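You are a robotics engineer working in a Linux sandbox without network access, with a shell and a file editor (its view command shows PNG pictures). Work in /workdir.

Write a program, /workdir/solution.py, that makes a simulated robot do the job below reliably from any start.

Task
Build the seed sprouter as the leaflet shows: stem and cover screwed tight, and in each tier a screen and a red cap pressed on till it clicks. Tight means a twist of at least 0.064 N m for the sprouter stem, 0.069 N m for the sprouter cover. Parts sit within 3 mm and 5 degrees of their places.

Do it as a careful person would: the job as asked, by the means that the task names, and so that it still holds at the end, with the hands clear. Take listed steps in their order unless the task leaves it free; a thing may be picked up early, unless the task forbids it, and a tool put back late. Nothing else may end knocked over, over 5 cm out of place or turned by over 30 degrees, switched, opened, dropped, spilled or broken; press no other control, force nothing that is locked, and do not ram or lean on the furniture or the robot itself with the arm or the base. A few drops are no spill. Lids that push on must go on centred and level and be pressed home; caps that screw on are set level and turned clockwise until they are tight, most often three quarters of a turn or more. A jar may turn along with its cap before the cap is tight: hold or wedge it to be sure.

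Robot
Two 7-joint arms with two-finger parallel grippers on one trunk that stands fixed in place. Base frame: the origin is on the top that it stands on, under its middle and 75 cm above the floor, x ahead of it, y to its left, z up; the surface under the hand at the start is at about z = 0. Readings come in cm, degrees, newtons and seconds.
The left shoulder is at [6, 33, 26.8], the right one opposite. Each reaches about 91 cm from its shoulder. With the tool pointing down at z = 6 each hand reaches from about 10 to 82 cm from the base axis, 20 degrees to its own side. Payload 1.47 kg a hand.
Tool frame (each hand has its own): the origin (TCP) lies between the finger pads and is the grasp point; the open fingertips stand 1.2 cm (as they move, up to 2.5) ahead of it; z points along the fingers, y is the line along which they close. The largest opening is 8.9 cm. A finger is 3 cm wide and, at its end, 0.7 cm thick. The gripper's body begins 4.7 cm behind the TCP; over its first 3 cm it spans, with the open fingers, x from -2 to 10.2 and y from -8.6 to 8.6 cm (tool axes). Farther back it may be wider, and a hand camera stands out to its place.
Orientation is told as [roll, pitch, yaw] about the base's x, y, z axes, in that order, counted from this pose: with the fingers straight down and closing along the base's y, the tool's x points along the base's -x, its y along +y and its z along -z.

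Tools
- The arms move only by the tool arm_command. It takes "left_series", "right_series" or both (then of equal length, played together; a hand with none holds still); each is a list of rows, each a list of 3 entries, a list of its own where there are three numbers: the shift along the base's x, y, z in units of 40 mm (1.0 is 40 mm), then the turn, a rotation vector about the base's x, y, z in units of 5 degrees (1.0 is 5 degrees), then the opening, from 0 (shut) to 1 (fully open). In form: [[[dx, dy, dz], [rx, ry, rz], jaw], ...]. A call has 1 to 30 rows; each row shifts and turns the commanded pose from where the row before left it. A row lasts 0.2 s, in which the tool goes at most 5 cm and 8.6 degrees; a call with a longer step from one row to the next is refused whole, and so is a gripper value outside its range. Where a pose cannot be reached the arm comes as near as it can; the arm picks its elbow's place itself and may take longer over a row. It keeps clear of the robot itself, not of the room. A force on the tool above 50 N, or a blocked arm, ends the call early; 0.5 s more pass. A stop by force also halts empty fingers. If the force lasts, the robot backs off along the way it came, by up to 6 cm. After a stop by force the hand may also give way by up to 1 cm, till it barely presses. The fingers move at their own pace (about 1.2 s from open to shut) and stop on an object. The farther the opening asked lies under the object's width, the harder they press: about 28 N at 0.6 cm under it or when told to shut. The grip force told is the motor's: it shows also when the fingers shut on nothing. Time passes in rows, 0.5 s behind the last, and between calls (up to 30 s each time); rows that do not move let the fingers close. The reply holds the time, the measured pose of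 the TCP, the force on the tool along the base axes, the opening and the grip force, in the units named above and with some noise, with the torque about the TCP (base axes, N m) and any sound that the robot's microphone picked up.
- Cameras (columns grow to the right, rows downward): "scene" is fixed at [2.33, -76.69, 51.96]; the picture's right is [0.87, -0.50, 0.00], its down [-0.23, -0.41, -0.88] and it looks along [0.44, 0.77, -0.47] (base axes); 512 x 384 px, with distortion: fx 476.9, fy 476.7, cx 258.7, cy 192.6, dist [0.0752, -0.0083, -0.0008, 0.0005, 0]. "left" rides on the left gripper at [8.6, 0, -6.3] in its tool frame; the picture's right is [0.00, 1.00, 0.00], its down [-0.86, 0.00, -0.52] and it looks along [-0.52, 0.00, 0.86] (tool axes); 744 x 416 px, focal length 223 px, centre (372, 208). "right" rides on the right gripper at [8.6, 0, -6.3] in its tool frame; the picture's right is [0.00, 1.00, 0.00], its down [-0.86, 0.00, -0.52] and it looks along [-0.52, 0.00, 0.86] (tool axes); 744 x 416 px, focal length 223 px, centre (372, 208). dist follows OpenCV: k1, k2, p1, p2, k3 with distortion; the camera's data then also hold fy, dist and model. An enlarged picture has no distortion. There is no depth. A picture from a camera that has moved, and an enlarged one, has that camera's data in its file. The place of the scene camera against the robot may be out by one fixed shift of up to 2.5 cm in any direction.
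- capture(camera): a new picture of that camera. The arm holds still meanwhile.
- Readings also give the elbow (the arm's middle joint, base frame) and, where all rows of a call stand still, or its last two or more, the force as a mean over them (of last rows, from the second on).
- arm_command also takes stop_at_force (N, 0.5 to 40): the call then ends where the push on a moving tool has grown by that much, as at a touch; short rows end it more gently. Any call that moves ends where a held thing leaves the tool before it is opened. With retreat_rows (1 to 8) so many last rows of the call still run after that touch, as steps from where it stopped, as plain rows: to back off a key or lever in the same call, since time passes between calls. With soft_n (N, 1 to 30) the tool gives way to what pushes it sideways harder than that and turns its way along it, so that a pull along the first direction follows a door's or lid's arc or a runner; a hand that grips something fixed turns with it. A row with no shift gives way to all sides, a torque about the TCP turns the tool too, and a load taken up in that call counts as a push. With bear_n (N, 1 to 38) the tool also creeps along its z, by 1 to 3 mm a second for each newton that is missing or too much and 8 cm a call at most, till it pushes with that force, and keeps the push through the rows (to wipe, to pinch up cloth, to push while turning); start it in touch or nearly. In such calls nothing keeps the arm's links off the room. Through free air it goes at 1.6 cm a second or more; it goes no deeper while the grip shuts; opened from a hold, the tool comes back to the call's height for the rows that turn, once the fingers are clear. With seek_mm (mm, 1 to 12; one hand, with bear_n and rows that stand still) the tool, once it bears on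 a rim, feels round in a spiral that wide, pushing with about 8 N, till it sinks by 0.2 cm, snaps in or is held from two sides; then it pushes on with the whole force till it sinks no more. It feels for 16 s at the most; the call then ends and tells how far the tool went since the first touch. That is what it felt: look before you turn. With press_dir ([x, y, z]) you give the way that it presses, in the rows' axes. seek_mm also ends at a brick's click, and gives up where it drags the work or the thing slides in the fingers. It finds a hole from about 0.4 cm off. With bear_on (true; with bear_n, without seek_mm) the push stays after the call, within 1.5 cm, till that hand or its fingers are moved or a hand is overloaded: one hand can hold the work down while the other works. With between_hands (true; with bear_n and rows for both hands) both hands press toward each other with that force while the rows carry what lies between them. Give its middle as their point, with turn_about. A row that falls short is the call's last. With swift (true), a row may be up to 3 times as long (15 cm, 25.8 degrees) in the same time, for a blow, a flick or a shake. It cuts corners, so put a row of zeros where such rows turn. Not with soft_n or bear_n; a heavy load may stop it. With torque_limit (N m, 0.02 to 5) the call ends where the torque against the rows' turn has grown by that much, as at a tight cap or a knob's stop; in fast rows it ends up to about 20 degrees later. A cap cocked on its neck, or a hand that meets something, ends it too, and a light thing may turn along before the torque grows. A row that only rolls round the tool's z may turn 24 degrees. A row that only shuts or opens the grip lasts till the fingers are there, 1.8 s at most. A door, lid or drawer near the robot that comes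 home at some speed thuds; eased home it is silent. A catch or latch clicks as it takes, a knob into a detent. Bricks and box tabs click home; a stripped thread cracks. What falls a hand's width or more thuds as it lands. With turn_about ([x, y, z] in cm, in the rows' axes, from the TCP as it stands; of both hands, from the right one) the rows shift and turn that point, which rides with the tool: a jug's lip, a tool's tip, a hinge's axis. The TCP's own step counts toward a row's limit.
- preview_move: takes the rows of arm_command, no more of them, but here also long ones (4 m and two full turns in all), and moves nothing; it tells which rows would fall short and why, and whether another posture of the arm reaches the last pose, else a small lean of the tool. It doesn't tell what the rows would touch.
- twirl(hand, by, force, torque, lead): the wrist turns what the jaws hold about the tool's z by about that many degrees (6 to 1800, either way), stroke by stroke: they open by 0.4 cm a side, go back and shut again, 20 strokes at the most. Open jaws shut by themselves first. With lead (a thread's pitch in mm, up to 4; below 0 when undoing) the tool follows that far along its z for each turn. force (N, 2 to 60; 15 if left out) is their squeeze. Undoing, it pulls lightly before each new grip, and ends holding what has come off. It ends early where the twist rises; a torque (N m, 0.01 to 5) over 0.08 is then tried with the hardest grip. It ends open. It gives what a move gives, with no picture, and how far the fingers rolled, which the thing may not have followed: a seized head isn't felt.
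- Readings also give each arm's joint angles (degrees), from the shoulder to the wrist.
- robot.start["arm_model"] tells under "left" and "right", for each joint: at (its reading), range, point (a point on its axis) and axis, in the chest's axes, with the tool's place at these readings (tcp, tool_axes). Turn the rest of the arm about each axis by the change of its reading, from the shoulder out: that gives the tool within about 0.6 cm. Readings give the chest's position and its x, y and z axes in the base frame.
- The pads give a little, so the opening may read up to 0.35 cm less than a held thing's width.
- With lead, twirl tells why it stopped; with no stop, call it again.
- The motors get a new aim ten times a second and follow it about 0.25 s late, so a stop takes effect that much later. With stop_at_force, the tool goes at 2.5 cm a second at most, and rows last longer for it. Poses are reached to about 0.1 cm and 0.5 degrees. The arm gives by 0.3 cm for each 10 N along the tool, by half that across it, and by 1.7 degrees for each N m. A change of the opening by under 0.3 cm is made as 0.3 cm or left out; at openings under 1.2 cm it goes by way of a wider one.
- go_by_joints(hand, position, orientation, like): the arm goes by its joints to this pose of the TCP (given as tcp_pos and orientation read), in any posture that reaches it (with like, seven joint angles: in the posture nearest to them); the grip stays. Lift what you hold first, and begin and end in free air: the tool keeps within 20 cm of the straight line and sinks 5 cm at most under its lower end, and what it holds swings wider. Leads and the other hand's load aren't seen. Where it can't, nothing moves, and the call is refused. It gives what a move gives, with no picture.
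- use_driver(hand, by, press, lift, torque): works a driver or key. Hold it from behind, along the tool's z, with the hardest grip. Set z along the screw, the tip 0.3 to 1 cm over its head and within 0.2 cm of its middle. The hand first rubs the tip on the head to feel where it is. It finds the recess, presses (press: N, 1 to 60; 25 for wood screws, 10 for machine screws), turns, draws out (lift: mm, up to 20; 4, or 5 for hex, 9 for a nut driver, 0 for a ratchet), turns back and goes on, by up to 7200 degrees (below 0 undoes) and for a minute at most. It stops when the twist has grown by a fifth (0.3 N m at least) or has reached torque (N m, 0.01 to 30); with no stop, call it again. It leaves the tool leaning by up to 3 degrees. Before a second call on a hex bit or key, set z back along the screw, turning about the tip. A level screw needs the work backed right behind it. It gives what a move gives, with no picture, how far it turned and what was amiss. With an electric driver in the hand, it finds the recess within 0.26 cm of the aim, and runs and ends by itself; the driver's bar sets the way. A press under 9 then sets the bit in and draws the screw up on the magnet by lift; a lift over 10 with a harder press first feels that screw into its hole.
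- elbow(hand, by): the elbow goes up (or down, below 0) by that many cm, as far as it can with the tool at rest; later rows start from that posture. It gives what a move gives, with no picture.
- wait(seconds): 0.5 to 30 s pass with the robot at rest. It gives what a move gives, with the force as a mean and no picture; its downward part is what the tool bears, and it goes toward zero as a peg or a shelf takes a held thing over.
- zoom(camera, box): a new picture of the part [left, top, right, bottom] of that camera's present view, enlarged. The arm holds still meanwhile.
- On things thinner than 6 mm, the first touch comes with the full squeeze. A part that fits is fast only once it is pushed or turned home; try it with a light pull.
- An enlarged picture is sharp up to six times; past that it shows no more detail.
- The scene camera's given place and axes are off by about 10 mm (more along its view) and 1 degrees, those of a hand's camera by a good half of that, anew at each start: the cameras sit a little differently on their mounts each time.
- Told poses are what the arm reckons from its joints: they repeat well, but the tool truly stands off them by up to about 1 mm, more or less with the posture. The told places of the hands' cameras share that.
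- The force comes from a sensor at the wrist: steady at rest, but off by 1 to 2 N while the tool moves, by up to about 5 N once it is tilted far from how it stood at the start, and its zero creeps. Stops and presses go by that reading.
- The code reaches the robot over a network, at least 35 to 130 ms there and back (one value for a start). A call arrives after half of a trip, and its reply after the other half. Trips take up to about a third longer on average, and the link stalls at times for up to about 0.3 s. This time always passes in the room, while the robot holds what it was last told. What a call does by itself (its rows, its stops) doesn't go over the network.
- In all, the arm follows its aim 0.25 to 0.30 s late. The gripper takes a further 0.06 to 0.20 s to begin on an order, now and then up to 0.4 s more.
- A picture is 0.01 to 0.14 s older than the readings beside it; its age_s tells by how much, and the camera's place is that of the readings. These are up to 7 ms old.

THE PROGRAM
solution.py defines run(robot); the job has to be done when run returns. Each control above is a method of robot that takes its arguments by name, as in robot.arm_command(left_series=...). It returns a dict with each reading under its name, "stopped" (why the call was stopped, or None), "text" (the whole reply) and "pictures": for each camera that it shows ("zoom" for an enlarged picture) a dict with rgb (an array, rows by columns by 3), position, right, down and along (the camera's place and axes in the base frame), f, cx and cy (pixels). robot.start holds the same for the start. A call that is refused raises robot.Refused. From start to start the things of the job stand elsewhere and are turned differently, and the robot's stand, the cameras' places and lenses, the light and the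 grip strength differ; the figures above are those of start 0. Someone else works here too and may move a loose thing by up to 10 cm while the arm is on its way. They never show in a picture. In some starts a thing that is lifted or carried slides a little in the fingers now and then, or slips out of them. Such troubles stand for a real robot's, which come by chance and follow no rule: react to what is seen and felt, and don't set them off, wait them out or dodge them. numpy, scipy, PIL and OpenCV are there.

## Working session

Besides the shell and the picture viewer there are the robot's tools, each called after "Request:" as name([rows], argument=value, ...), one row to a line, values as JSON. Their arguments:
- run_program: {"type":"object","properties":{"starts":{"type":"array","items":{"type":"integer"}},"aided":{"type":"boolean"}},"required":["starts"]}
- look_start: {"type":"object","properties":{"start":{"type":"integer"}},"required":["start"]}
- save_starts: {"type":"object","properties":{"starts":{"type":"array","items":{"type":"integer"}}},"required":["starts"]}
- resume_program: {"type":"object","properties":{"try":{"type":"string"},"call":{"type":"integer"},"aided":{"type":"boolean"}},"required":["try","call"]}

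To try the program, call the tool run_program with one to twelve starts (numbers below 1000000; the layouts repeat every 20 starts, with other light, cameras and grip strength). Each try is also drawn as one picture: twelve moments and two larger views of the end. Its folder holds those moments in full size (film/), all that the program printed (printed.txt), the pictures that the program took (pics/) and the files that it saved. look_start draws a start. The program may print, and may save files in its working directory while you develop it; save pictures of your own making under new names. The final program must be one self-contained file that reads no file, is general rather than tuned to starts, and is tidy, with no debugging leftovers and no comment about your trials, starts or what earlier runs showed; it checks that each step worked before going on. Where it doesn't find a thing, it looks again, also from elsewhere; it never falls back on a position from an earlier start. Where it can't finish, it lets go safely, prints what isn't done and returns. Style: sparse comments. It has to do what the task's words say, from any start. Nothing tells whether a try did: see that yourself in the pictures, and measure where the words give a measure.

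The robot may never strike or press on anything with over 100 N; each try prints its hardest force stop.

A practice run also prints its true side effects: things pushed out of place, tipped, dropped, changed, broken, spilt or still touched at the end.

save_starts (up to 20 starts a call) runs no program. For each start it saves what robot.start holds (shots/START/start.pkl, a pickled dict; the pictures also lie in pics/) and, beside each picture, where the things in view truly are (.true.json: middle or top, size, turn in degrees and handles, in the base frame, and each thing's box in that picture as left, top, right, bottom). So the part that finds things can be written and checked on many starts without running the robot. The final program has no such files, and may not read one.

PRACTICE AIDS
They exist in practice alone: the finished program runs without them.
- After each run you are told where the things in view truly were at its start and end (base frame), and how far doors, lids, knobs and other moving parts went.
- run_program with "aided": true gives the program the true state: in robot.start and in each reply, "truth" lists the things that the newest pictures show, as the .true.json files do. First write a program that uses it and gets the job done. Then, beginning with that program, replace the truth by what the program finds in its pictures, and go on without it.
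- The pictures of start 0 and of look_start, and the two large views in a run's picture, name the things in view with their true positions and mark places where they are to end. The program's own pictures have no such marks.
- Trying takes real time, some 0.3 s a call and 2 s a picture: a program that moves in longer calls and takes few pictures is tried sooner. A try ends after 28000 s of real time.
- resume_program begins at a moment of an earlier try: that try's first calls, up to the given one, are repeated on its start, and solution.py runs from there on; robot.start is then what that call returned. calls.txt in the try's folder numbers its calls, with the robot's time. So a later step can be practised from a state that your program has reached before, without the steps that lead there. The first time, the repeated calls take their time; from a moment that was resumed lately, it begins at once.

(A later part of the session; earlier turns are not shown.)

```bash
cd /workdir; cat src/c_find.py src/d_arm.py
```

```text
SHAPES = {"base": BASE, "stem": STEM, "tier": TIER, "screen": SCREEN, "cap": CAP, "cover": COVER}
BOARD_TOP, BOARD_TRIM = 0.9, 1.05
SPIGOT_RADIUS, SPIGOT_TOP = 3.6, 1.6
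CELL = 0.125
AREA = np.stack(np.meshgrid(np.arange(8, 66, CELL), np.arange(-44, 44, CELL), [0.0], indexing="ij"), -1)[:, :, 0]


def redness(rgb):
    r, g, b = np.moveaxis(rgb, -1, 0)
    return (r - g - np.abs(g - b)) / (r + 20)


def greenness(rgb):
    return (rgb[..., 1] - rgb[..., ::2].max(-1)) / (rgb[..., 1] + 20)


def whiteness(rgb):
    return rgb.min(-1) / 255


def top_view(view, z):
    """The work area at one height, seen from straight above, and where it shows."""
    shown = view.shows(AREA[::4, ::4] + z * UP, 0.2).astype(np.uint8)
    shown = cv2.resize(cv2.erode(shown, np.ones((3, 3))), AREA.shape[1::-1], interpolation=cv2.INTER_NEAREST)
    return view.colours(AREA + z * UP), shown > 0


def peaks(score, floor, count):
    top = (score >= cv2.dilate(score, np.ones((17, 17)))) & (score > floor)
    return AREA[top][np.argsort(-score[top])[:count]]


class Board:
    """The blue board's rectangle, and the zone behind it where the leaflet leans."""

    def __init__(self, views):
        blue, shown = 0, 1e-3
        for view in views:
            rgb, seen = top_view(view, BOARD_TOP)
            blue = blue + seen * (rgb[..., 2] > 0.85 * rgb[..., :2].max(-1)) * (rgb[..., 0] < rgb[..., 1])
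            shown = shown + seen
        blue = blue / shown
        rows = self.longest(blue.mean(1) > 0.3 * blue.mean(1).max())
        columns = self.longest(blue[rows[0]:rows[1] + 1].mean(0) > 0.1)
        self.low = AREA[rows[0], columns[0], :2] - BOARD_TRIM
        self.high = AREA[rows[1], columns[1], :2] + BOARD_TRIM

    @staticmethod
    def longest(flags):
        ends = np.flatnonzero(np.diff(np.r_[0, flags, 0])).reshape(-1, 2)
        return ends[np.diff(ends).argmax()] - [0, 1] if len(ends) else (0, 0)

    def outside(self, points):
        return np.maximum(self.low - points[..., :2], points[..., :2] - self.high).max(-1)

    def level(self, point):
        return BOARD_TOP * (self.outside(point) < 0)

    def before_leaflet(self, points):
        ahead = (self.high[0] + 2.5 - points[..., 0]) * 0.92 + 0.39 * points[..., 2]
        return np.maximum(np.maximum(ahead, np.abs(points[..., 1]) - 27), points[..., 2] - 28)

    def resting(self, point, radius):
        """Poses that a disc may lie in here: flat, or tipped over the board's near or far edge."""
        poses = [frame(point * [1, 1, 0] + self.level(point) * UP)]
        for over, way in ((self.low[0] - point[0], -1), (point[0] - self.high[0], 1)):
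            if -0.7 < over < radius:
                angle = np.arctan2(BOARD_TOP, radius + over)
                poses.append(frame([point[0], point[1], radius * np.sin(angle)], spin([0, way * np.degrees(angle), 0])))
        return poses


def on_table(spot, board):
    return board.before_leaflet(spot) > 0.5 and 11 < spot[0] < 65 and abs(spot[1]) < 42


def ring_scores(view, z, radii):
    """How well a circular edge of each radius fits round each spot of the work area."""
    rgb, shown = top_view(view, z)
    gx, gy = (cv2.Sobel(rgb, cv2.CV_32F, *order) / 8 for order in ((0, 1), (1, 0)))
    power = (gx ** 2 + gy ** 2).sum(-1)
    damp = shown / (power + 4 * np.median(power) + 0.1)
    cosine, sine = (gx ** 2 - gy ** 2).sum(-1) * damp, 2 * (gx * gy).sum(-1) * damp
    offsets = np.arange(-7, 7.01, CELL)
    plane = offsets[:, None] + 1j * offsets
    for radius in radii:
        ring = np.exp(-0.5 * ((np.abs(plane) - radius) / 0.13) ** 2)
        ring = ring / ring.sum() * np.exp(2j * np.angle(plane))
        yield (cv2.filter2D(cosine.astype(np.float32), -1, ring.real, borderType=cv2.BORDER_CONSTANT)
               + cv2.filter2D(sine.astype(np.float32), -1, ring.imag, borderType=cv2.BORDER_CONSTANT))


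def looks_like(view, kind, pose):
    """Whether the colours at this pose are those of the kind of part."""
    def colours(r, z):
        points = apply(pose, circle(r, z))
        return view.colours(points)[view.shows(points)]

    plate, outer = colours(3.8, 0.4), colours(5.7, 3.0)
    if len(plate) < 10:
        return False
    green = np.mean(greenness(plate) > 0.08)
    if kind == "screen":
        return green > 0.6
    if kind == "base":
        return len(outer) > 8 and np.mean((outer[:, 0] > outer[:, 2]) & (whiteness(outer) > 0.4)) > 0.45
    knob = colours(0.6, 3.1)
    knob = len(knob) > 0 and np.median(greenness(knob)) > 0.08
    return green < 0.3 and knob == (kind == "cover")


def best_fit(views, shape, guesses, spread):
    return max((fit(views, shape, guess, spread) for guess in guesses), key=lambda found: found[1])


def find_discs(view, board):
    screen, cover, floor = ring_scores(view, 0.9, (4.98, 5.6, 5.35))
    base, rim = ring_scores(view, 3.7, (6.5, 5.37))
    scores = {"base": base, "screen": screen, "cover": cover,
              "tier": (rim + cv2.dilate(floor, np.ones((5, 5)))) / 2}
    for kind, score in scores.items():
        for spot in peaks(score, 0.12, 6):
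            guesses = board.resting(spot, SHAPES[kind].radius)
            if on_table(spot, board) and looks_like(view, kind, guesses[0]):
                pose, match = best_fit([view], SHAPES[kind], guesses, freedom((0.35, 0.35, 0.3), (1.5, 1.5, 0)))
                yield kind, pose, match


def lying(middle, direction, shape):
    """The pose of a rod that lies with its upper end toward this bearing."""
    return frame(middle, spin(UP * direction) @ spin([0, 90, 0])) @ frame(-UP * shape.height / 2)


def is_lying(pose):
    return 45 < lean(pose) < 135


def middle_of(pose, shape):
    return apply(pose, UP * shape.height / 2)


def red_spots(view, z):
    """Middles of red patches of about a cap's size, taken to lie at this height."""
    mask = cv2.morphologyEx((redness(view.smooth) > 0.33).astype(np.uint8), cv2.MORPH_CLOSE, np.ones((3, 3)))
    _, _, stats, middles = cv2.connectedComponentsWithStats(mask)
    for area, pixel in zip(stats[1:, cv2.CC_STAT_AREA], middles[1:]):
        spot = view.on_level(pixel, z)
        if 1.2 < area / view.scale(spot) ** 2 < 6.5:
            yield pixel


def find_caps(view, board):
    for pixel in red_spots(view, 1.2):
        spot = view.on_level(pixel, 0.8 + board.level(view.on_level(pixel, 1.2)))
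        if on_table(spot, board) and view.shows(spot + circle(1.2, 0)).all():
            yield "cap", lying(spot, 0, CAP), float(redness(view.colours(spot + circle(0.4, 0))).mean())


def bar_score(white, direction, length):
    """How much whiter a bar of the stem's width is than the ground on either side of it."""
    offsets = np.arange(-5, 5.01, CELL)
    plane = (offsets[:, None] + 1j * offsets) * np.exp(-1j * np.radians(direction))
    means = []
    for side in (0, -1.3, 1.3):
        strip = ((np.abs(plane.real) < length / 2) & (np.abs(plane.imag - side) < 0.3)).astype(np.float32)
        means.append(cv2.filter2D(white, -1, strip / strip.sum()))
    return means[0] - np.maximum(means[1], means[2])


def find_standing_stem(views, board):
    spots = AREA[::2, ::2]
    scores = []
    for view in views:
        across = np.cross(unit((spots - view.eye[:3, 3]) * [1, 1, 0]), UP)
        score = 0
        for z in np.arange(1.5, 9.6, 1.0):
            middle, left, right = (whiteness(view.colours(spots + z * UP + s * across)) for s in (0, -1.15, 1.15))
            score = score + np.clip(middle - np.maximum(left, right), -0.1, 0.15) / 9
        scores.append(np.where(view.shows(spots) & view.shows(spots + 10 * UP), score, 1))
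    score = np.min(scores, axis=0) * ((np.array(scores) < 1).sum(0) > 1) * (board.before_leaflet(spots) > 1)
    score = cv2.GaussianBlur(cv2.resize(score.astype(np.float32), AREA.shape[1::-1]), (0, 0), 1)
    for spot in peaks(score, 0.02, 4):
        guess = frame(spot + board.level(spot) * UP)
        fits = [fit([view], STEM, guess, freedom((0.25, 0.25, 0.1), (0.3, 0.3, 0)))
                for view in views if view.shows(np.array([spot, spot + 10 * UP])).all()]
        if fits:
            yield "stem", max(fits, key=lambda found: found[1])[0], np.mean([match for _, match in fits])


def find_lying_stem(view, board):
    rgb, shown = top_view(view, 1.3)
    directions = np.arange(0, 180, 7.5)
    scores = np.array([bar_score(whiteness(rgb), direction, 8.5) for direction in directions])
    for spot in peaks(scores.max(0) * shown * (board.before_leaflet(AREA) > 0), 0.06, 3):
        row, column = np.round((spot - AREA[0, 0])[:2] / CELL).astype(int)
        direction = directions[scores[:, row, column].argmax()]
        guesses = [lying(spot + 0.6 * heading(way) + (board.level(spot) + 0.7) * UP, way, STEM)
                   for way in (direction, direction + 180)]
        yield ("stem",) + best_fit([view], STEM, guesses, freedom((0.5, 0.5, 0.3), (2, 2, 3)))


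def behind_stack(view, point, base, height):
    sight = np.linspace(point, view.eye[:3, 3], 80) - base[:3, 3]
    return np.any((norm(sight[:, :2], axis=1) < 5) & (sight[:, 2] < height))


def find_parts(views, board, base, height):
    """The base, and the loose parts by kind, the surest first. height is that of the stack on the base."""
    parts = {kind: [] for kind in SHAPES}

    def collect(found, floor, gap, rivals):
        for kind, pose, match in sorted(found, key=lambda item: -item[2]):
            if match > floor and all(apart(pose, other) > gap for rival in rivals for other in parts[rival]):
                parts[kind].append(pose)

    discs = ("base", "tier", "screen", "cover")
    collect([found for view in views for found in find_discs(view, board)], 0.33, 5, discs)
    base = (parts["base"] + [base])[0]
    collect([found for view in views for found in find_caps(view, board)
             if not behind_stack(view, middle_of(found[1], CAP), base, height)], 0, 1.2, ["cap"])
    if height < STEM.height:
        collect(find_standing_stem(views, board), 0.55, 5, discs + ("stem",))
        if not parts["stem"]:
            collect([found for view in views for found in find_lying_stem(view, board)], 0.5, 2, ["stem"])
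    del parts["base"]
    return base, {kind: [pose for pose in poses if apart(pose, base) > 6.5 or is_lying(pose)]
                  for kind, poses in parts.items()}


def spigot_score(view, tops):
    """High where a small white ring with a dark bore lies."""
    bore, ring = (view.colours(tops[:, None] + circle(r, 0, 12)).mean(-1) for r in (0.09, 0.27))
    return (np.sort(ring, 1)[:, :8].mean(1) - bore.mean(1)) / (ring.mean(1) + 30) * view.shows(tops)


def hole_score(view, middles):
    """High where a round gap lies in the green plate."""
    inner, outer = (view.colours(middles[:, None] + circle(r, 0, 16)) for r in (0.42, 0.64))
    step = np.clip(greenness(outer) - greenness(inner), -0.1, 0.4)
    return step.mean(1) * (np.median(greenness(inner), axis=1) < 0.15) * view.shows(middles)


def find_mark(view, kind, pose, within=180, floor=0.05):
    """Turns a tier's or screen's pose so that its x points to the spigot or hole. None if unseen."""
    angles = np.arange(-within, within, 0.5)
    ring = SPIGOT_RADIUS * np.array([heading(angle) for angle in angles])
    scorer, z = (spigot_score, SPIGOT_TOP) if kind == "tier" else (hole_score, 0.3)
    score = scorer(view, apply(pose, ring + z * UP))
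    best = angles[score.argmax()]
    off = wrap(angles - best)
    if score.max() < score[np.abs(off) > 15].max(initial=0) + floor:
        return None
    weight = np.maximum(score - 0.6 * score.max(), 0) * (np.abs(off) < 8)
    return turned(pose, best + np.average(off, weights=weight))


def locate_cap(views, near, reach=2.5):
    """The pose of a cap that two views show within reach of this point, at about its height, or None."""
    rays = [[(view.eye[:3, 3], view.on_level(pixel, near[2])) for pixel in red_spots(view, near[2])] for view in views]
    middles = [crossing(first, second) for first in rays[0] for second in rays[1]]
    middles = [middle for middle, miss in middles
               if miss < 0.6 and norm((middle - near)[:2]) < reach and -1.5 < middle[2] - near[2] < 3]
    if not middles:
        return None
    middle = min(middles, key=lambda middle: norm(middle - near))
    fits = [fit(views, CAP, lying(middle, direction, CAP), freedom((0.08, 0.08, 0.15), (0, 0, 9)))
            for direction in range(0, 360, 30)]
    fits += [fit(views, CAP, frame(middle, axes) @ frame(-UP), freedom((0.08, 0.08, 0.15), (1, 1, 0)))
             for axes in (np.eye(3), DOWN)]
    pose, match = max(fits, key=lambda found: found[1])
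    return pose if match > 0.35 else None


TRAVEL_HEIGHT = 23.0
WRIST = 24.7
BUMP = 7
ROLL_LIMIT, TWIST, HOLD_DOWN = 135, 0.13, 8
PUSHES, GIVE = (14, 24, 32, 39, 44, 47, 47, 47, 60), np.array([0.028, 0.028, 0.047])


class Trouble(Exception):
    """Something went wrong that a fresh look and another try may mend."""


def camera_side(tool):
    return bearing(tool[:3, 1]) + 90


class Arm:
    """One arm with its hand and camera. aim is the pose that it was last told to take."""

    def __init__(self, robot, name, readings):
        self.robot, self.name, self.side, self.readings = robot, name, SIDES[name], readings
        self.shoulder = np.add(robot.start["arm_model"][name]["point"][0], robot.start["chest position"])
        self.aim, self.opening, self.mount = self.pose, WIDEST, CAMERA
        self.camera_shift = robot.start["pictures"][name]["position"] - (self.pose @ CAMERA)[:3, 3]
        self.parked, self.load, self.fastened = False, None, False
        self.out_of_reach = []

    def reading(self, name):
        return np.array(self.readings[f"{self.name}_{name}"])

    @property
    def pose(self):
        axes = Rotation.from_euler("xyz", self.reading("orientation"), degrees=True).as_matrix()
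        return frame(self.reading("tcp_pos"), axes @ DOWN)

    @property
    def width(self):
        return float(self.reading("grip_width"))

    def call(self, control, **arguments):
        try:
            reply = getattr(self.robot, control)(**arguments)
        except self.robot.Refused as refusal:
            raise Trouble(f"{control} was refused: {refusal}")
        self.readings.update(reply)
        sounds = " ".join(line for line in reply["text"].splitlines() if line.startswith("heard"))
        self.fastened |= "snap" in sounds or "click" in sounds
        return reply

    def posture(self, tool):
        """The wrist's bearing and distance from the shoulder, and the hand's roll against the arm."""
        wrist = tool[:3, 3] - WRIST * tool[:3, 2] - self.shoulder
        return bearing(wrist), wrist, wrap(camera_side(tool) - bearing(wrist))

    def ease(self, tool):
        """1 where the arm takes this pose with room to spare, 0 at the limit of its reach."""
        if any(apart(tool, pose) < 6 and difference(tool, pose)[1] < 35 for pose in self.out_of_reach):
            return -1
        _, wrist, roll = self.posture(tool)
        tip_camera_wrist = apply(tool, [(0, 0, 0), CAMERA[:3, 3], (0, 0, -WRIST)])[:, :2]
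        own, other = (norm(tip_camera_wrist - self.shoulder[:2] * [1, side], axis=1) for side in (1, -1))
        gaps = np.r_[own - (13.5, 9.5, 19.5 if tool[2, 3] < 20 else 15), other - (20, 17, 22),
                     tip_camera_wrist[:2, 0] - (11, 5)]
        return min((158 - abs(roll)) / 40, gaps.min() / 6, (64 - norm(wrist)) / 8, 1)

    def play(self, poses, **options):
        rows = [[((b - a)[:3, 3] / 4).tolist(), (rotvec(b[:3, :3] @ a[:3, :3].T) / 5).tolist(), self.opening / WIDEST]
                for a, b in zip([self.aim] + poses, poses)]
        reply = self.call("arm_command", **{self.name + "_series": rows}, **options)
        self.aim, self.parked = self.pose if reply["stopped"] else poses[-1], False
        return reply["stopped"]

    def move(self, goal, step=4.0, touch=None):
        """Goes straight to a pose, step cm a row. Tells whether a push of touch newtons ended the move."""
        start = self.aim
        distance, angle = difference(start, goal)
        count = int(max(distance / step, angle / 6)) + 1
        path = [between(start, goal, (i + 1) / count) for i in range(count)] + [goal]
        for first in range(0, len(path), 30):
            stopped = self.play(path[first:first + 30], **({"stop_at_force": touch} if touch else {}))
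            if stopped and "as much as was asked" in stopped:
                line = (goal - start)[:3, 3]
                self.aim = between(start, goal, (self.pose - start)[:3, 3] @ line / (line @ line + 1e-9))
                return True
            if stopped and touch and "force on the tool" in stopped:
                return True
            if stopped:
                raise Trouble(stopped)
        if not touch:
            self.check_arrival()
        return False

    def check_arrival(self):
        distance, angle = difference(self.pose, self.aim)
        if distance > 0.7 or angle > 3:
            self.out_of_reach.append(self.aim)
            self.aim = self.pose
            raise Trouble(f"the {self.name} arm fell short of its aim")

    def approach(self, goal, step=0.5, allowance=0.0):
        """Goes gently to a pose. A touch is a fault, except within the allowance of it."""
        if not self.move(goal, step, BUMP):
            self.check_arrival()
        elif difference(self.aim, goal)[0] < allowance:
            self.move(raised(self.aim, 0.15))
        else:
            raise Trouble(f"the {self.name} hand met something on its way")

    def rise(self):
        if self.aim[2, 3] < TRAVEL_HEIGHT - 0.5:
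            self.move(raised(self.aim, TRAVEL_HEIGHT - self.aim[2, 3]), 2.5)

    def travel(self, goal):
        """Goes over everything on the table, and ends at the goal or high above it."""
        self.rise()
        goal = raised(goal, max(TRAVEL_HEIGHT - goal[2, 3], 0))
        try:
            self.swing_to(goal)
        except Trouble:
            self.out_of_reach.append(goal)
            self.swing_to(frame([38, 22 * self.side, 30], pointing(180 - 20 * self.side)))
            self.swing_to(goal)
            self.out_of_reach.pop()

    def swing_to(self, goal):
        azimuth, _, roll = self.posture(goal)
        angles = Rotation.from_matrix(goal[:3, :3] @ DOWN).as_euler("xyz", degrees=True)
        like = [-self.side * float(azimuth), -10, 0, 110, 0, 80, self.side * float(roll)]
        stopped = self.call("go_by_joints", hand=self.name, position=goal[:3, 3].tolist(),
                            orientation=angles.tolist(), like=like)["stopped"]
        self.aim, self.parked = self.pose if stopped else goal, False
        if stopped:
            raise Trouble(stopped)
        self.check_arrival()

    def park(self):
        if not self.parked:
            self.travel(frame([25, 55 * self.side, 35], pointing(-90 * self.side)))
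            self.parked = True

    def grip(self, opening):
        if opening != self.opening:
            self.opening = opening
            self.play([self.aim])
        return self.width

    def release(self, opening):
        self.load = None
        self.grip(opening)

    def seek(self):
        """Feels round for the hole under the held part."""
        self.play([self.aim] * 6, bear_n=8, seek_mm=3, press_dir=[0, 0, -1])
        self.aim = raised(self.pose, -0.25)

    def press(self):
        """Pushes down ever harder till something clicks, and steers so that the push stays straight."""
        start = self.aim
        for force in PUSHES:
            goal = shifted(self.aim, (self.reading("contact_force") - force * UP) * GIVE)
            if self.play([between(self.aim, goal, 0.5)] + [goal] * 4):
                return
            if self.fastened:
                break
        self.move(start, 0.6)

    def roll_back(self, position):
        """Sets the open hand upright at this position, and rolls it back for a new stroke."""
        self.move(frame(position, pointing(camera_side(self.aim) + 180)))
        turn = self.posture(self.aim)[2] - ROLL_LIMIT
        self.play([turned(self.aim, angle) for angle in np.r_[np.linspace(0, turn, int(abs(turn) / 20) + 2), turn]])
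        self.aim = frame(self.pose[:3, 3], self.aim[:3, :3])

    def screw(self, angles, **options):
        """Turns the held part clockwise and bears on it, which keeps the base from turning along."""
        stopped = self.play([turned(self.aim, angle) for angle in angles], bear_n=HOLD_DOWN, **options)
        if not stopped:
            self.aim = raised(self.aim, self.pose[2, 3] - GIVE[2] * HOLD_DOWN - self.aim[2, 3])
        elif "torque" not in stopped:
            raise Trouble(stopped)
        return bool(stopped)

    def spin_down(self):
        """One quick stroke. Tells whether the twist has begun to rise."""
        angle = np.clip(self.posture(self.aim)[2] + ROLL_LIMIT, 1, 238)
        return self.screw(np.r_[np.linspace(0, angle, int(angle / 8.6) + 2), angle], torque_limit=0.045)

    def tighten(self, zero):
        """Turns on in small steps until the twist, read at rest, is well above what is asked."""
        for _ in range(14):
            self.screw([1.5, 3, 3, 3])
            if self.reading("torque")[2] - zero > TWIST:
                self.fastened = True
                return

    def zoom(self, box):
        picture = self.call("zoom", camera=self.name, box=[int(edge) for edge in box])["pictures"]["zoom"]
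        axes = np.transpose([picture[axis] for axis in ("right", "down", "along")]) @ inv(CAMERA[:3, :3])
        axes = Rotation.from_matrix(axes).as_matrix()
        tool = frame(picture["position"] - self.camera_shift - axes @ CAMERA[:3, 3], axes)
        return View(picture, tool, self.mount, self.width)

    def look(self, pose, shape, margin=1.0):
        """An enlarged view of a shape at this pose."""
        points = apply(pose, np.concatenate([circle(r + margin, z + up * margin)
                                             for r, z in shape.circles for up in (-0.5, 0.5)]))
        local = apply(inv(self.pose @ self.mount), points)
        pixels = np.clip(local[:, :2] / np.maximum(local[:, 2:], 1) * FOCAL + PICTURE / 2, 0, PICTURE)
        half = np.maximum(np.ptp(pixels, axis=0) / 2, 35)
        middle = np.clip((pixels.min(0) + pixels.max(0)) / 2, half, PICTURE - half)
        return self.zoom(np.r_[middle - half, middle + half])

    def viewpoint(self, point, side, tilt=22, off=0, height=TRAVEL_HEIGHT):
        """The tool's pose, camera toward this side, from which the point lies off the picture's middle."""
        tool = frame(UP * height, pointing(side + 180, tilt))
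        eye = tool @ self.mount
        ray = tool[:3, :3] @ spin([0, off, 0]) @ self.mount[:3, 2]
        return shifted(tool, point - eye[:3, 3] - ray * (point[2] - eye[2, 3]) / ray[2])
```

```bash
cd /workdir; cat src/e_bench.py; sed -n 1,300p src/f_job.py
```

```text
SEQUENCE = ["stem"] + ["tier", "screen", "cap"] * 3 + ["cover"]
TIER_PITCH, STEM_TOP = 3.0, 13.2
SEATS = {"stem": 3.0, "tier": 3.0, "screen": 3.3, "cap": 3.6, "cover": 3.0}
TO_ROBOT = 180


def hand_boxes(opening):
    """The fingers, the camera, its bracket and the wrist."""
    return np.r_[finger_boxes(opening), [[(7, -2.5, -9), (10.2, 2.5, -4.7)], [(2, -2, -14), (10.2, 2, -8)],
                                         [(-5.5, -5, -30), (5, 5, -9)]]]


def room(tool, opening, points):
    """The least gap between the hand and these points."""
    local = apply(inv(tool), points)
    local = local[(np.abs(local[:, :2]) < 13).all(1)]
    return min(np.maximum(low - local, local - high).max(1).min(initial=3) for low, high in hand_boxes(opening))


class Bench:
    """What is known of the table: the board, the loose parts and the stack on the base."""

    def __init__(self, board, base):
        self.board, self.base = board, base
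        self.parts = {}
        self.stack = []
        self.facing = TO_ROBOT

    @property
    def level(self):
        return self.stack.count("cap")

    def wanted(self, kind):
        return SEQUENCE.count(kind) - self.stack.count(kind)

    def take(self, kind):
        """Takes the loose part of this kind that lies nearest to the base off the list."""
        poses = self.parts[kind]
        if not poses:
            raise Trouble(f"no loose {kind} was found")
        return poses.pop(int(np.argmin([apart(pose, self.base) for pose in poses[:self.wanted(kind)]])))

    def seat(self, kind):
        return SEATS[kind] + TIER_PITCH * self.level

    def place(self, kind):
        """Where the next part of this kind belongs."""
        facing = self.facing if kind in ("screen", "cap") else TO_ROBOT
        offset = SPIGOT_RADIUS * heading(facing) * (kind == "cap")
        return frame(self.base[:3, 3] + offset + UP * self.seat(kind), spin(UP * facing))

    def stack_shape(self):
        shape = BASE.carrying(STEM, SEATS["stem"]) if self.stack else BASE
        for kind, part in (("tier", TIER), ("screen", SCREEN)):
            if kind in self.stack:
                shape = shape.carrying(part, SEATS[kind] + TIER_PITCH * (self.stack.count(kind) - 1))
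        return shape

    def obstacles(self, floor):
        """Points on all that stands higher than the floor: parts, stack, peg, board, leaflet and robot."""
        low, high = self.board.low, self.board.high
        points = [apply(self.base, self.stack_shape().surface())]
        points += [apply(pose, SHAPES[kind].surface()) for kind, poses in self.parts.items() for pose in poses]
        points += [circle(7.5, z, 40) + [6, 33 * side, 0] for z in range(30) for side in (-1, 1)]
        points += [circle(0.3, z, 8) + [(low[0] + high[0]) / 2 + 9.5, 0, 0] for z in (1.3, 2.1)]
        points.append([(high[0] + 2.5 + 0.42 * z, y, z) for y in range(-26, 40) for z in range(28 if y < 19 else 8)])
        top = np.mgrid[low[0]:high[0]:75j, low[1]:high[1]:150j, BOARD_TOP:BOARD_TOP:1j].reshape(3, -1).T
        points = np.concatenate(points + [top[self.board.outside(top) > -2]])
        return points[points[:, 2] > floor + 0.45]

    def free_spots(self):
        """Spots on the board with the gap round each."""
        low, high = self.board.low + 6, self.board.high - 6
        spots = np.mgrid[low[0]:high[0]:7j, low[1]:high[1]:21j, BOARD_TOP:BOARD_TOP:1j].reshape(3, -1).T
        points = self.obstacles(0.6)
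        return [(spot, norm(points[:, :2] - spot[:2], axis=1).min()) for spot in spots]


TRIES, STROKES = 7, 18
HEAVIEST = 3.5
SWEEP_SHIFTS = (0, -7, 7)
MARKED, THREADED = ("tier", "screen"), ("stem", "cover")
CALIBRATION_VIEWS = (135, -20, 0), (110, 15, 22), (50, 28, -5), (-15, 22, 14), (-75, -15, 0), (-130, 28, 0)


class Hold:
    """How a part is held: its width, and where its axis passes the fingertips, in height and along the tool's x.

    It counts as let down into its place within slack of its seat.
    """

    def __init__(self, width, opening, tip, offset=0.0, tilt=0.0, slack=0.8):
        self.width, self.opening, self.tip, self.offset, self.tilt = width, opening, tip, offset, tilt
        self.slack = slack

    def grasp(self, side=0.0):
        """The tool's pose in the part's frame, with the camera toward this side."""
        axes = pointing(side + 180, self.tilt)
        return frame(UP * self.tip - axes @ [self.offset, 0, finger_reach(0)], axes)


HOLDS = {"stem": Hold(1.4, 3.0, 5.6, slack=0.65), "tier": Hold(2.4, 3.6, 1.4, 0.3, 24),
         "screen": Hold(3.25, 4.4, 1.3, 0.3, 24), "cap": Hold(1.6, 2.2, 1.1, 0.4, slack=0.5),
         "cover": Hold(3.0, 4.4, 1.5, slack=0.85)}
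ROD_OPENING = 2.7


def rod_grasp(kind, turn=0, offset=0.0, aside=0.0, tilt=0):
    """A grasp from above on a lying rod, turned against its axis, with its middle off the tool's axis."""
    shape, slope = SHAPES[kind], np.sin(np.radians(tilt))
    hold = Hold(0, 0, 0.2 - shape.radius + 1.55 * abs(slope) + offset * slope, offset, tilt)
    return frame(UP * shape.height / 2, spin([0, -90, 0])) @ hold.grasp(180 + turn) @ frame([0, aside, 0])


def grasps(kind, pose):
    """The grasps that lead on to a part's place, and those that only serve to move it to a better spot."""
    hold = HOLDS[kind]
    if is_lying(pose):
        others = [rod_grasp(kind, turn, offset, aside, tilt)
                  for turn in ((0, 180, 90, -90) if kind == "cap" else (0, 180))
                  for tilt in (0, -15, 15) for aside in (0, -0.3, 0.3) for offset in (0, -1.1, 1.1, -1.6, 1.6)
                  if offset * tilt <= 0 and (turn % 180 == 0 or aside == 0 and abs(offset) < 1.5)]
        return [rod_grasp(kind, offset=hold.tip - SHAPES[kind].height / 2 - 1.7)], others
    around = [hold.grasp(side) for side in range(0, 360, 15)]
    if lean(pose) > 90:
        return [], [frame(UP * SHAPES[kind].height, DOWN) @ grasp for grasp in around]
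    return [hold.grasp(side) for side in range(-75, 76, 5)] if kind in MARKED else around, around


def set_down_pose(shape, grasp):
    """How a part held by this grasp is set down: upright, on its side, or so aslant that it falls on its side."""
    if grasp[2, 2] < -0.7:
        return frame()
    if grasp[2, 2] < 0.7:
        return lying(UP * shape.radius, 0, shape)
    return frame(UP * 1.6, pointing(0, 55) @ grasp[:3, :3].T) @ frame(-UP * shape.height / 2)


def opening_for(kind, pose):
    return ROD_OPENING if is_lying(pose) else HOLDS[kind].opening


def clearance(tool, opening, points):
    return 1.5 * room(tool, opening, points) - 0.3


def first_good(choices, rate):
    """The first choice that rates well, or else the best."""
    ratings = []
    for choice in choices:
        ratings.append(rate(choice))
        if ratings[-1] > 0.7:
            break
    return choices[np.argmax(ratings)]


def measure(views, kind, guess, spread, floor=0.35):
    pose, match = fit(views, SHAPES[kind], guess, spread)
    if match < floor:
        raise Trouble(f"the {kind} is not where it was expected")
    return pose


def with_mark(view, kind, pose, within):
    marked = find_mark(view, kind, pose, within) if kind in MARKED else pose
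    if marked is None:
        raise Trouble(f"the {kind}'s spigot or hole does not show")
    return marked


class Job:
    def __init__(self, robot):
        readings = dict(robot.start)
        self.arms = [Arm(robot, name, readings) for name in SIDES]
        self.bench = None
        self.offered = False

    @property
    def fastened(self):
        return any(arm.fastened for arm in self.arms)

    def begin_part(self, offered):
        """offered tells whether the part that is due has been brought to the stack."""
        self.offered = offered
        for arm in self.arms:
            arm.fastened = False

    def other(self, arm):
        return self.arms[arm is self.arms[0]]

    def go(self, arm, goal):
        self.other(arm).park()
        arm.travel(goal)

    # Looking

    def sweep(self, shift=0.0):
        """Overlapping views of the whole table from both hands."""
        views = []
        for arm in self.arms:
            arm.grip(WIDEST)
            for y in (32, 10):
                axes = pointing(-90 * arm.side, 14)
                self.go(arm, frame([36 + shift, y * arm.side, 40] - axes @ CAMERA[:3, 3], axes))
                views.append((arm, arm.zoom([150, 6, 594, 254])))
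        return views

    def calibrate(self, arm, base):
        """Finds how the hand's camera sits on its mount, from views of the base."""
        base, views = frame([base[0, 3], base[1, 3], BOARD_TOP]), []
        for roll, tilt, off in CALIBRATION_VIEWS:
            side = bearing(base[:3, 3] - arm.shoulder) + roll * arm.side
            tools = [arm.viewpoint(apply(base, 2 * UP), side, tilt + more, off) for more in (0, 10, 20)]
            tool = first_good(tools, lambda tool: arm.ease(tool) + 0.5)
            if arm.ease(tool) > 0:
                self.go(arm, tool)
                views.append(arm.look(base, BASE, 2.5))
        fits = [(view,) + fit([view], BASE, base, freedom((0.9, 0.9, 0.9), (1, 1, 0))) for view in views]
        fits = [(view, pose) for view, pose, match in fits if match > 0.4]
        if len(fits) < 4:
            raise Trouble("the base does not show well enough")
        mount, base, misfit = calibrate(*zip(*fits), BOARD_TOP)
        if misfit > 3:
            raise Trouble("the views of the base do not agree")
        arm.mount = mount
        return base

    def prepare(self):
        for shift in SWEEP_SHIFTS:
            try:
                views = self.sweep(shift)
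                board = Board([view for _, view in views])
                bases = [found for _, view in views for found in find_discs(view, board) if found[0] == "base"]
                if not bases:
                    raise Trouble("the base was not found")
                base = max(bases, key=lambda found: found[2])[1]
                for arm in self.arms[::-1]:
                    base = self.calibrate(arm, base)
                self.bench = Bench(board, base)
                return self.take_stock(views)
            except Trouble as trouble:
                print(f"Looking again: {trouble}.")
        raise Trouble("the base could not be measured")

    def take_stock(self, views):
        for arm, view in views:
            view.mount = arm.mount
        views = [view for _, view in views]
        bench = self.bench
        bench.board = Board(views)
        bench.base, bench.parts = find_parts(views, bench.board, bench.base, bench.stack_shape().height)

    def hover(self, point, shift=0.0, arm=None):
        """Brings a camera over the point, with the hand that gets there most easily. Gives that arm."""
        def rating(way):
            arm, tool = way
            return (min(arm.ease(shifted(tool, tool[:3, 1] * s)) for s in (shift, -shift))
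                    + 0.01 * arm.side * point[1] - 0.001 * abs(arm.posture(tool)[2]))

        ways = [(arm, arm.viewpoint(point, side)) for arm in ([arm] if arm else self.arms) for side in range(0, 360, 30)]
        arm, tool = max(ways, key=rating)
        self.go(arm, shifted(tool, tool[:3, 1] * -shift))
        arm.grip(WIDEST)
        return arm

    def sight_cap(self, near, reach):
        """The pose of a cap within reach of this point, from two views. None if there is none."""
        arm, zone = self.hover(near, 5), Shape([(reach, 0)])
        first = arm.look(frame(near), zone)
        arm.move(shifted(arm.aim, arm.aim[:3, 1] * 10))
        return locate_cap([first, arm.look(frame(near), zone)], near, reach)

    def inspect(self, kind, pose):
        """The pose of a loose part from a closer look."""
        shape = SHAPES[kind]
        if kind == "cap":
            pose = self.sight_cap(middle_of(pose, shape), 2.5)
            if pose is None:
                raise Trouble("the cap is not where it was expected")
            return pose
        view = self.hover(middle_of(pose, shape)).look(pose, shape, 1.5)
        turn = (1, 1, 4) if is_lying(pose) else (2, 2, 0)
        return with_mark(view, kind, measure([view], kind, pose, freedom((0.3, 0.3, 0.2), turn)), 180)

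    def sight_stack(self, view):
        """Measures where the stack stands."""
        bench = self.bench
        spread = freedom((0.4, 0.4, 0.25), (0.3, 0.3, 0))
        pose, match = fit([view], bench.stack_shape(), frame(bench.base[:3, 3]), spread)
        if match < 0.25:
            raise Trouble("the base is not where it was expected")
        height = bench.seat("screen")
        bench.base = frame(apply(pose, UP * height) - UP * height)

    def sight_spigot(self, view):
        bench = self.bench
        tier = turned(bench.place("tier"), bench.facing - TO_ROBOT)
        tier = find_mark(view, "tier", tier, 15)
        if tier is not None:
            bench.facing = bearing(tier[:3, 0])

    def in_hand(self, arm):
        """Measures how the held part sits in the fingers."""
        kind, grasp = arm.load
        guess = arm.pose @ inv(grasp)
        view = arm.look(guess, SHAPES[kind], 0.8)
        pose = measure([view], kind, guess, freedom((0.25, 0.1, 0.25), (1.5, 4, 1.5), view.tool[:3, :3]), 0.3)
        return inv(with_mark(view, kind, pose, 25)) @ view.tool

    # Handling

    def best_grasp(self, kind, pose, points, onward):
        """Rating, arm and grasp of the best way to take a part. A rating of 0 leaves little to spare."""
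        place, ways = self.bench.place(kind), [(-np.inf, None, None)]
        for grasp in grasps(kind, pose)[not onward]:
            gap = clearance(pose @ grasp, opening_for(kind, pose), points)
            for arm in self.arms:
                rating = min(gap, arm.ease(pose @ grasp))
                if onward and kind in MARKED:
                    rating = min(rating, arm.ease(place @ grasp), 1.3 - abs(wrap(camera_side(grasp))) / 70)
                ways.append((rating + 0.002 * arm.side * pose[1, 3] + 0.05 * (not arm.parked), arm, grasp))
        return max(ways, key=lambda way: way[0])

    def choose_grasp(self, kind, pose):
        """The arm and grasp for a part, and whether they lead on to its place."""
        points = self.bench.obstacles(apply(pose, SHAPES[kind].surface())[:, 2].min())
        ways = [self.best_grasp(kind, pose, points, True) + (True,)]
        if ways[0][0] < 0.15:
            ways.append(self.best_grasp(kind, pose, points, False) + (False,))
        rating, arm, grasp, onward = max(ways, key=lambda way: way[0] + 0.1 * way[3])
        if rating < -0.35:
            raise Trouble(f"no way to grasp the {kind} was found")
        return arm, grasp, onward

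    def close_on(self, arm, kind):
        opening = arm.opening
        if not -0.4 < arm.grip(0) - HOLDS[kind].width < 0.8:
            arm.release(opening)
            raise Trouble(f"the fingers did not close on the {kind}")

    def pick(self, arm, kind, pose, grasp):
        shape, opening = SHAPES[kind], opening_for(kind, pose)
        hover = 3.0 if is_lying(pose) else shape.height - HOLDS[kind].tip + 1.6
        self.go(arm, pose @ grasp)
        arm.grip(opening)
        arm.approach(raised(pose @ grasp, hover), 2.0)
        view = arm.look(pose, shape)
        turn = (0, 0, 4) if is_lying(pose) else (1, 1, 0)
        pose = with_mark(view, kind, measure([view], kind, pose, freedom((0.2, 0.2, 0.08), turn)), 10)
        arm.move(raised(pose @ grasp, hover))
        empty = arm.reading("contact_force")[2]
        arm.approach(pose @ grasp, 0.3, allowance=0.45)
        self.close_on(arm, kind)
        arm.load = kind, grasp
        arm.move(raised(arm.aim, 3), 0.8)
        if empty - arm.reading("contact_force")[2] > HEAVIEST:
            arm.move(raised(arm.aim, -3), 0.4)
            arm.release(opening)
            raise Trouble(f"the {kind} hangs on to something")

    def put_down(self, arm):
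        """Sets the held part on a free spot of the board and gives its pose."""
        kind, grasp = arm.load
        shape = SHAPES[kind]
        points = self.bench.obstacles(BOARD_TOP)
        spots = sorted(self.bench.free_spots(),
                       key=lambda free: 0.03 * norm(free[0][:2] - arm.aim[:2, 3]) - min(free[1] - shape.radius, 6))
        poses = [shifted(turned(frame(), angle) @ set_down_pose(shape, grasp), spot)
                 for spot, _ in spots[:8] for angle in range(0, 360, 30)]
        pose = first_good(poses, lambda pose: min(arm.ease(pose @ grasp), clearance(pose @ grasp, 4.5, points),
                                                  self.best_grasp(kind, pose, points, True)[0]))
        self.go(arm, pose @ grasp)
        if not arm.move(raised(pose @ grasp, 1.5), 2.0, BUMP):
            arm.move(raised(pose @ grasp, -0.8), 0.15, 4)
        arm.release(arm.width + 1.2)
        arm.rise()
        return pose
```

```bash
cd /workdir; sed -n 300,530p src/f_job.py; cat dev/z_dev.py
```

```text
    def hand_over(self, giver):
        """The other hand takes the rod by its upper end, in line with it."""
        taker = self.other(giver)
        kind, given = giver.load
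        hold, shape = HOLDS[kind], SHAPES[kind]
        turn = frame(axes=pointing(-90 * giver.side, -45)) @ inv(given)
        taken = max((hold.grasp(side) for side in (0, 180)), key=lambda grasp: -(turn @ grasp)[2, 0])
        points = self.bench.obstacles(0)

        def rating(pose):
            return min(min(arm.ease(pose @ grasp), room(pose @ grasp, 3, points) - 2)
                       for arm, grasp in ((giver, given), (taker, taken)))

        spots = [(x, y, z) for z in (10, 13) for y in (0, -10, 10, -20, 20) for x in range(25, 52, 5)]
        pose = first_good([shifted(turn, spot - apply(turn, UP * hold.tip)) for spot in spots], rating)
        back = pose[:3, 2] * (shape.height - hold.tip + 2.0)
        self.go(giver, pose @ given)
        giver.approach(pose @ given, 2.0)
        taker.grip(hold.width + 0.8)
        taker.travel(shifted(pose @ taken, back + pose[:3, 2] * 8))
        taker.approach(shifted(pose @ taken, back), 2.0)
        seen = measure([taker.look(pose, shape)], kind, pose, freedom((0.25, 0.25, 0.25), (3, 3, 3)), 0.3)
        shift = apply(seen, UP * (hold.tip + 0.3)) - apply(pose, UP * (hold.tip + 0.3))
        pose = shifted(pose, shift - pose[:3, 2] * (shift @ pose[:3, 2]))
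        taker.move(shifted(pose @ taken, back))
        taker.move(shifted(pose @ taken, pose[:3, 2] * -0.9), 0.15, 3)
        taker.move(shifted(taker.aim, pose[:3, 2] * 0.3))
        if abs(taker.grip(0) - hold.width) > 0.3:
            taker.release(hold.opening)
            taker.move(shifted(taker.aim, back))
            raise Trouble(f"the {taker.name} hand missed the {kind}")
        taker.load = kind, hold.grasp()
        giver.release(ROD_OPENING)
        giver.move(shifted(giver.aim, giver.aim[:3, 2] * -6), 1.5)
        giver.move(shifted(giver.aim, [0, 10 * giver.side, 4]))
        return taker

    def fetch(self, kind, pose):
        """Gives the arm that holds the part, ready to set it in place."""
        for _ in range(3):
            arm, grasp, onward = self.choose_grasp(kind, pose)
            self.pick(arm, kind, pose, grasp)
            if not onward:
                pose = self.inspect(kind, self.put_down(arm))
            elif is_lying(pose):
                return self.hand_over(arm)
            else:
                if kind not in MARKED:
                    arm.load = kind, HOLDS[kind].grasp(self.best_side(arm, kind))
                return arm
        raise Trouble(f"the {kind} could not be brought to a good spot")

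    def best_side(self, arm, kind):
        """Where the camera goes, in the part's frame, when a round part is set in place."""
        return 0 if kind == "cap" else bearing(self.bench.base[:3, 3] - arm.shoulder) - TO_ROBOT + 90 * arm.side

    # Building

    def insert(self, arm):
        """Lines the held part up over its place and lowers it until it rests on its seat."""
        bench = self.bench
        kind, grasp = arm.load
        if kind in ("stem", "cap"):
            hover, beyond = 3.5, 0
        else:
            hover, beyond = STEM_TOP + 1.5 - bench.seat(kind), 8.6 if kind == "cover" else 10
        sighting = raised(bench.place(kind) @ grasp, hover)
        sighting = shifted(sighting, -beyond * heading(camera_side(sighting)))
        self.go(arm, sighting)
        for _ in range(3):
            arm.approach(sighting, 2.0)
            view = arm.look(bench.base, bench.stack_shape())
            self.sight_stack(view)
            if kind in ("screen", "cap"):
                self.sight_spigot(view)
            place = bench.place(kind)
            if beyond:
                arm.approach(raised(place @ grasp, hover), 2.0)
            goal = place @ self.in_hand(arm)
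            if room(goal, HOLDS[kind].opening, bench.obstacles(place[2, 3])) < -0.1:
                raise Trouble(f"the {kind} has slid too far in the fingers")
            arm.move(raised(goal, hover))
            for force in (6, 11, None, None):
                if force:
                    arm.move(raised(goal, 0.2 if kind == "tier" else -0.9), 0.25 if kind in MARKED else 0.15, force)
                else:
                    arm.seek()
                height = arm.pose[2, 3] - goal[2, 3]
                if height < HOLDS[kind].slack:
                    return
            arm.move(raised(arm.aim, hover - height), 1.0)
        raise Trouble(f"the {kind} does not go into its place")

    def take_hold(self, kind, pose):
        """Grips a part that is already on the stack."""
        grasps = {arm: HOLDS[kind].grasp(self.best_side(arm, kind)) for arm in self.arms}
        arm = max(self.arms, key=lambda arm: arm.ease(pose @ grasps[arm]) + 0.5 * (not arm.parked))
        self.go(arm, pose @ grasps[arm])
        arm.grip(HOLDS[kind].opening)
        arm.approach(raised(pose @ grasps[arm], 3), 2.0)
        arm.approach(pose @ grasps[arm], 0.3)
        self.close_on(arm, kind)
        return arm

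    def click_cap(self, arm):
        """Presses the held cap and then, if it hasn't clicked, presses harder with the shut fingertips."""
        hold = HOLDS["cap"]
        if not self.fastened:
            arm.move(raised(arm.aim, -1.5), 0.15, 20)
        arm.grip(hold.opening)
        if not self.fastened:
            arm.move(raised(arm.aim, CAP.height - hold.tip + 0.9), 0.5)
            arm.grip(0)
            if not arm.move(raised(arm.aim, -1.5), 0.15, 5):
                raise Trouble("the fingertips missed the cap")
            arm.press()

    def screw_tight(self, arm, kind):
        hold = HOLDS[kind]
        position = (raised(self.bench.place(kind), 0.35) @ hold.grasp())[:3, 3]
        for _ in range(STROKES):
            rising = arm.spin_down()
            arm.grip(hold.opening)
            arm.roll_back(position)
            zero = arm.reading("torque")[2]
            self.close_on(arm, kind)
            if rising:
                arm.tighten(zero)
            if self.fastened:
                return

    def install(self, kind, found):
        """Brings a part home, from the table or from where it was found on the stack. Gives the arm used."""
        bench, place = self.bench, self.bench.place(kind)
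        if found is not None and kind not in MARKED and lean(found) < 15 and apart(found, place) < 0.9:
            arm = self.take_hold(kind, frame(found[:3, 3], place[:3, :3]))
            if kind == "cap":
                bench.facing = TO_ROBOT
                arm.move(shifted(arm.aim, (bench.place(kind) - found)[:3, 3] * [1, 1, 0]), 0.1)
        else:
            arm = self.fetch(kind, self.inspect(kind, bench.take(kind)) if found is None else found)
            self.begin_part(offered=True)
            self.insert(arm)
            arm.load = None
        if kind == "cap":
            self.click_cap(arm)
        else:
            if kind in THREADED:
                self.screw_tight(arm, kind)
            arm.grip(HOLDS[kind].opening)
        arm.move(raised(arm.aim, 3), 0.8)
        return arm

    def on_stack(self, kind, arm=None):
        """The pose of the part that is due next, if it is on the stack at all."""
        bench, shape = self.bench, SHAPES[kind]
        arm = self.hover(middle_of(bench.place(kind), shape), arm=arm)
        if kind != "cover":
            self.sight_stack(arm.look(bench.base, bench.stack_shape()))
        place = bench.place(kind)
        view = arm.look(place, shape, 1.5)
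        guesses = [raised(place, z) for z in ((0, 1.3) if kind == "screen" else (0,))]
        pose, match = best_fit([view], shape, guesses, freedom((0.2, 0.2, 0.3), (1, 1, 0)))
        if match > (0.25 if kind == "tier" else 0.6) and pose[2, 3] > place[2, 3] - 0.6:
            if kind == "cover" and pose[2, 3] < place[2, 3] + 0.9:
                bench.base = shifted(bench.base, (pose - place)[:3, 3] * [1, 1, 0])
            return find_mark(view, kind, pose, floor=0.2 if kind == "tier" else 0.05) if kind in MARKED else pose
        return self.sight_cap(apply(bench.place("screen"), UP * 1.1), 5.0) if kind == "cap" else None

    def is_home(self, kind, pose):
        if pose is None or kind not in MARKED and not self.fastened:
            return False
        place = self.bench.place(kind)
        way = {"tier": pose[:3, 0], "cap": (pose - self.bench.base)[:3, 3]}.get(kind, heading(TO_ROBOT))
        return (apart(pose, place) < 0.6 and pose[2, 3] < place[2, 3] + 0.35 and lean(pose) < 4
                and abs(wrap(bearing(way) - TO_ROBOT)) < 3)

    def clear_hands(self):
        for arm in sorted(self.arms, key=lambda arm: arm.load is not None):
            if not arm.load and arm.width > arm.opening + 0.5:
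                arm.grip(arm.width + 1.2)
            arm.rise()
        for arm in self.arms:
            if arm.load and arm.width > 0.7:
                self.put_down(arm)
            arm.load = None

    def add(self, kind):
        bench, found, setbacks = self.bench, None, 0
        self.begin_part(offered=False)
        for attempt in range(TRIES):
            try:
                if attempt and found is None:
                    self.clear_hands()
                    self.take_stock(self.sweep(SWEEP_SHIFTS[setbacks % 3]))
                    setbacks += 1
                    if self.offered or len(bench.parts[kind]) < bench.wanted(kind):
                        found = self.on_stack(kind)
                if not self.is_home(kind, found):
                    found = self.on_stack(kind, self.install(kind, found))
                if self.is_home(kind, found):
                    if kind == "tier":
                        bench.facing = bearing(found[:3, 0])
                    return bench.stack.append(kind)
                print(f"The {kind} is not home yet.")
            except Trouble as trouble:
                print(f"Looking again: {trouble}.")
                found = None
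        raise Trouble(f"the {kind} could not be fitted")

    def leave(self):
        for step in [self.clear_hands] + [arm.park for arm in self.arms]:
            try:
                step()
            except Trouble as trouble:
                print(f"While leaving: {trouble}.")


def run(robot):
    job = Job(robot)
    try:
        job.prepare()
        for kind in SEQUENCE:
            job.add(kind)
        print("The sprouter is built.")
    except Trouble as trouble:
        done = len(job.bench.stack) if job.bench else 0
        print(f"Stopped: {trouble}. Not fitted: {', '.join(SEQUENCE[done:])}.")
    job.leave()


# ---- development hooks ----
import pickle as _pk, time as _tm, re as _re, traceback as _tb
np.set_printoptions(precision=2, suppress=True, linewidth=200)
_LOG = dict(views=[], fits=[], events=[])
_OUT = open("dev.txt", "w")
_STATE = dict(truth=[], calls=0, t=0, depth=0)
_NAMES = dict(base="sprouter base", stem="sprouter stem", tier="sprouter tier", screen="seed screen", cap="siphon cap", cover="sprouter cover")
def _say(*a):
    print(f"{_STATE['calls']:4d} {_STATE['t']:6.1f}", *a, file=_OUT, flush=True)
_call = Arm.call
def _dcall(self, control, **k):
    _STATE['calls'] += 1
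    try:
        r = _call(self, control, **k)
    except Trouble as t:
        _say("REFUSED", control, t); raise
    _STATE['t'] = r.get('time', _STATE['t'])
    if r.get('truth') is not None and control == "zoom": _STATE['truth'] = r['truth']
    if control != "zoom":
        extra = [l for l in r['text'].split('\n') if l and not l.startswith(('stops so far', 'left_', 'right_', 'chest', 'time', 'left joints', 'right joints'))]
        opts = {a: b for a, b in k.items() if a in ('stop_at_force', 'bear_n', 'seek_mm', 'by', 'torque', 'torque_limit')}
        n = len(k.get(self.name + '_series', []))
        _say(" ", self.name[0], control[:5], n, opts or '', self.reading('tcp_pos'), self.reading('orientation'), 'F', self.reading('contact_force'), 'w', self.width, *(['T', self.reading('torque')] if 'bear_n' in k else []),
             *(['q', self.reading('joint angles').round()] if control == 'go_by_joints' else []), *(['>>', _re.sub(r'stopped in row (\d+) .\w+ hand.: the force on the tool changed by as much.*?tool got', r'TOUCH\1', ' | '.join(extra))] if extra else []))
    return r
Arm.call = _dcall
_zoom = Arm.zoom
def _dzoom(self, box):
    v = _zoom(self, box)
    v.n = len(_LOG['views'])
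    _LOG['views'].append(dict(jpg=cv2.imencode('.png', v.rgb.astype(np.uint8))[1], f=v.f, c=v.centre + .5, tool=v.tool, mount=v.mount, w=v.opening, arm=self.name,
                              truth=_STATE['truth'], call=_STATE['calls'], who=[f.name for f in _tb.extract_stack()[-7:-1] if not f.name.startswith('_')]))
    v.truth = _STATE['truth']
    return v
Arm.zoom = _dzoom
_fit = fit
def _kind(shape):
    return next((k for k, s in SHAPES.items() if s is shape), 'stack')
def _err(kind, pose, truth):
    k = 'base' if kind == 'stack' else kind
    c = middle_of(pose, SHAPES[k]) if k != 'base' else apply(pose, UP * 2.1)
    ts = [t for t in truth or [] if t['name'] == _NAMES[k]]
    if not ts: return ''
    t = min(ts, key=lambda t: norm(c - t['centre']))
    return f"err {c - t['centre']} true {t['centre']} yaw {t['yaw']} tilt {t['tilt']}"
def fit(views, shape, guess, spread):
    pose, match = _fit(views, shape, guess, spread)
    who = [f.name for f in _tb.extract_stack()[:-1]]
    if not any(w in who for w in ('find_parts', 'find_discs', 'locate_cap')):
        kind = _kind(shape)
        _LOG['fits'].append(dict(views=[v.n for v in views], kind=kind, shape=(shape.circles, shape.walls, shape.rings), guess=guess, spread=spread, pose=pose, match=match, who=who[-6:]))
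        w = [x for x in who if not x.startswith('_') and x not in ('measure', '<genexpr>', '<listcomp>', 'best_fit')][-1]
        _say('FIT', len(_LOG['fits']) - 1, w, kind, 'v', [v.n for v in views], f'm {match:.2f}', 'd', (pose - guess)[:3, 3], f'turn {difference(pose, guess)[1]:.1f}', _err(kind, pose, views[-1].truth))
    return pose, match
def _trace(owner, name, show=None):
    f = getattr(owner, name) if owner else globals()[name]
    def _w(*a, **k):
        if owner: _say('==', name, *[getattr(x, 'name', x) for x in a[1:] if isinstance(x, (str, Arm))])
        try:
            r = f(*a, **k)
        except Trouble as t:
            if not getattr(t, 'said', 0): _say('TROUBLE', name, t); t.said = 1
            raise
        if show: _say('  ->', name, show(r, a))
        return r
    if owner: setattr(owner, name, _w)
    else: globals()[name] = _w
for _n in ('add', 'pick', 'put_down', 'hand_over', 'insert', 'clear_hands', 'click_cap', 'take_hold', 'screw_tight', 'leave', 'take_stock', 'on_stack'):
    if hasattr(Job, _n): _trace(Job, _n)
_trace(None, 'calibrate', lambda r, a: f'n {len(a[0])} mount {(inv(CAMERA) @ r[0])[:3, 3]} base {r[1][:3, 3]} misfit {r[2]:.2f}')
_trace(None, 'find_mark', lambda r, a: None if r is None else f'{a[1]} v {a[0].n} dir {bearing(r[:3, 0]) % 360:.1f}')
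_trace(None, 'locate_cap', lambda r, a: None if r is None else f'v {[v.n for v in a[0]]} lean {lean(r):.0f} dir {bearing(r[:3, 2]):.1f} ' + _err('cap', r, a[0][-1].truth))
_trace(None, 'find_parts', lambda r, a: (r[0][:3, 3], {k: [middle_of(p, SHAPES[k])[:2].round(1).tolist() for p in v] for k, v in r[1].items()}))
_screw = Job.screw_tight
def _yaws(arm, kind, tag):
    v = arm.zoom([0, 0, 744, 416])
    _say('YAWS', tag, [(t['name'].split()[-1], t['yaw'], t['centre'][2]) for t in v.truth or [] if t['name'] in (_NAMES[kind], _NAMES['base'], _NAMES['tier'])])
def _dscrew(self, arm, kind):
    if _STATE['truth']: _yaws(arm, kind, 'before')
    _screw(self, arm, kind)
    if _STATE['truth']: _yaws(arm, kind, 'after')
Job.screw_tight = _dscrew
_leave = Job.leave
def _dleave(self):
    _leave(self)
    if self.bench and _STATE['truth']: self.take_stock(self.sweep()); _leave(self)
Job.leave = _dleave
_run = run
def run(robot):
    t0 = _tm.process_time()
    try:
        _run(robot)
    except Exception:
        _say('EXC', _tb.format_exc()); print(_tb.format_exc()[-300:])
    finally:
        print('calls', _STATE['calls'], 'pics', len(_LOG['views']), 'cpu', round(_tm.process_time() - t0), 't', _STATE['t'])
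        _pk.dump(_LOG, open('log.pkl', 'wb'))
```

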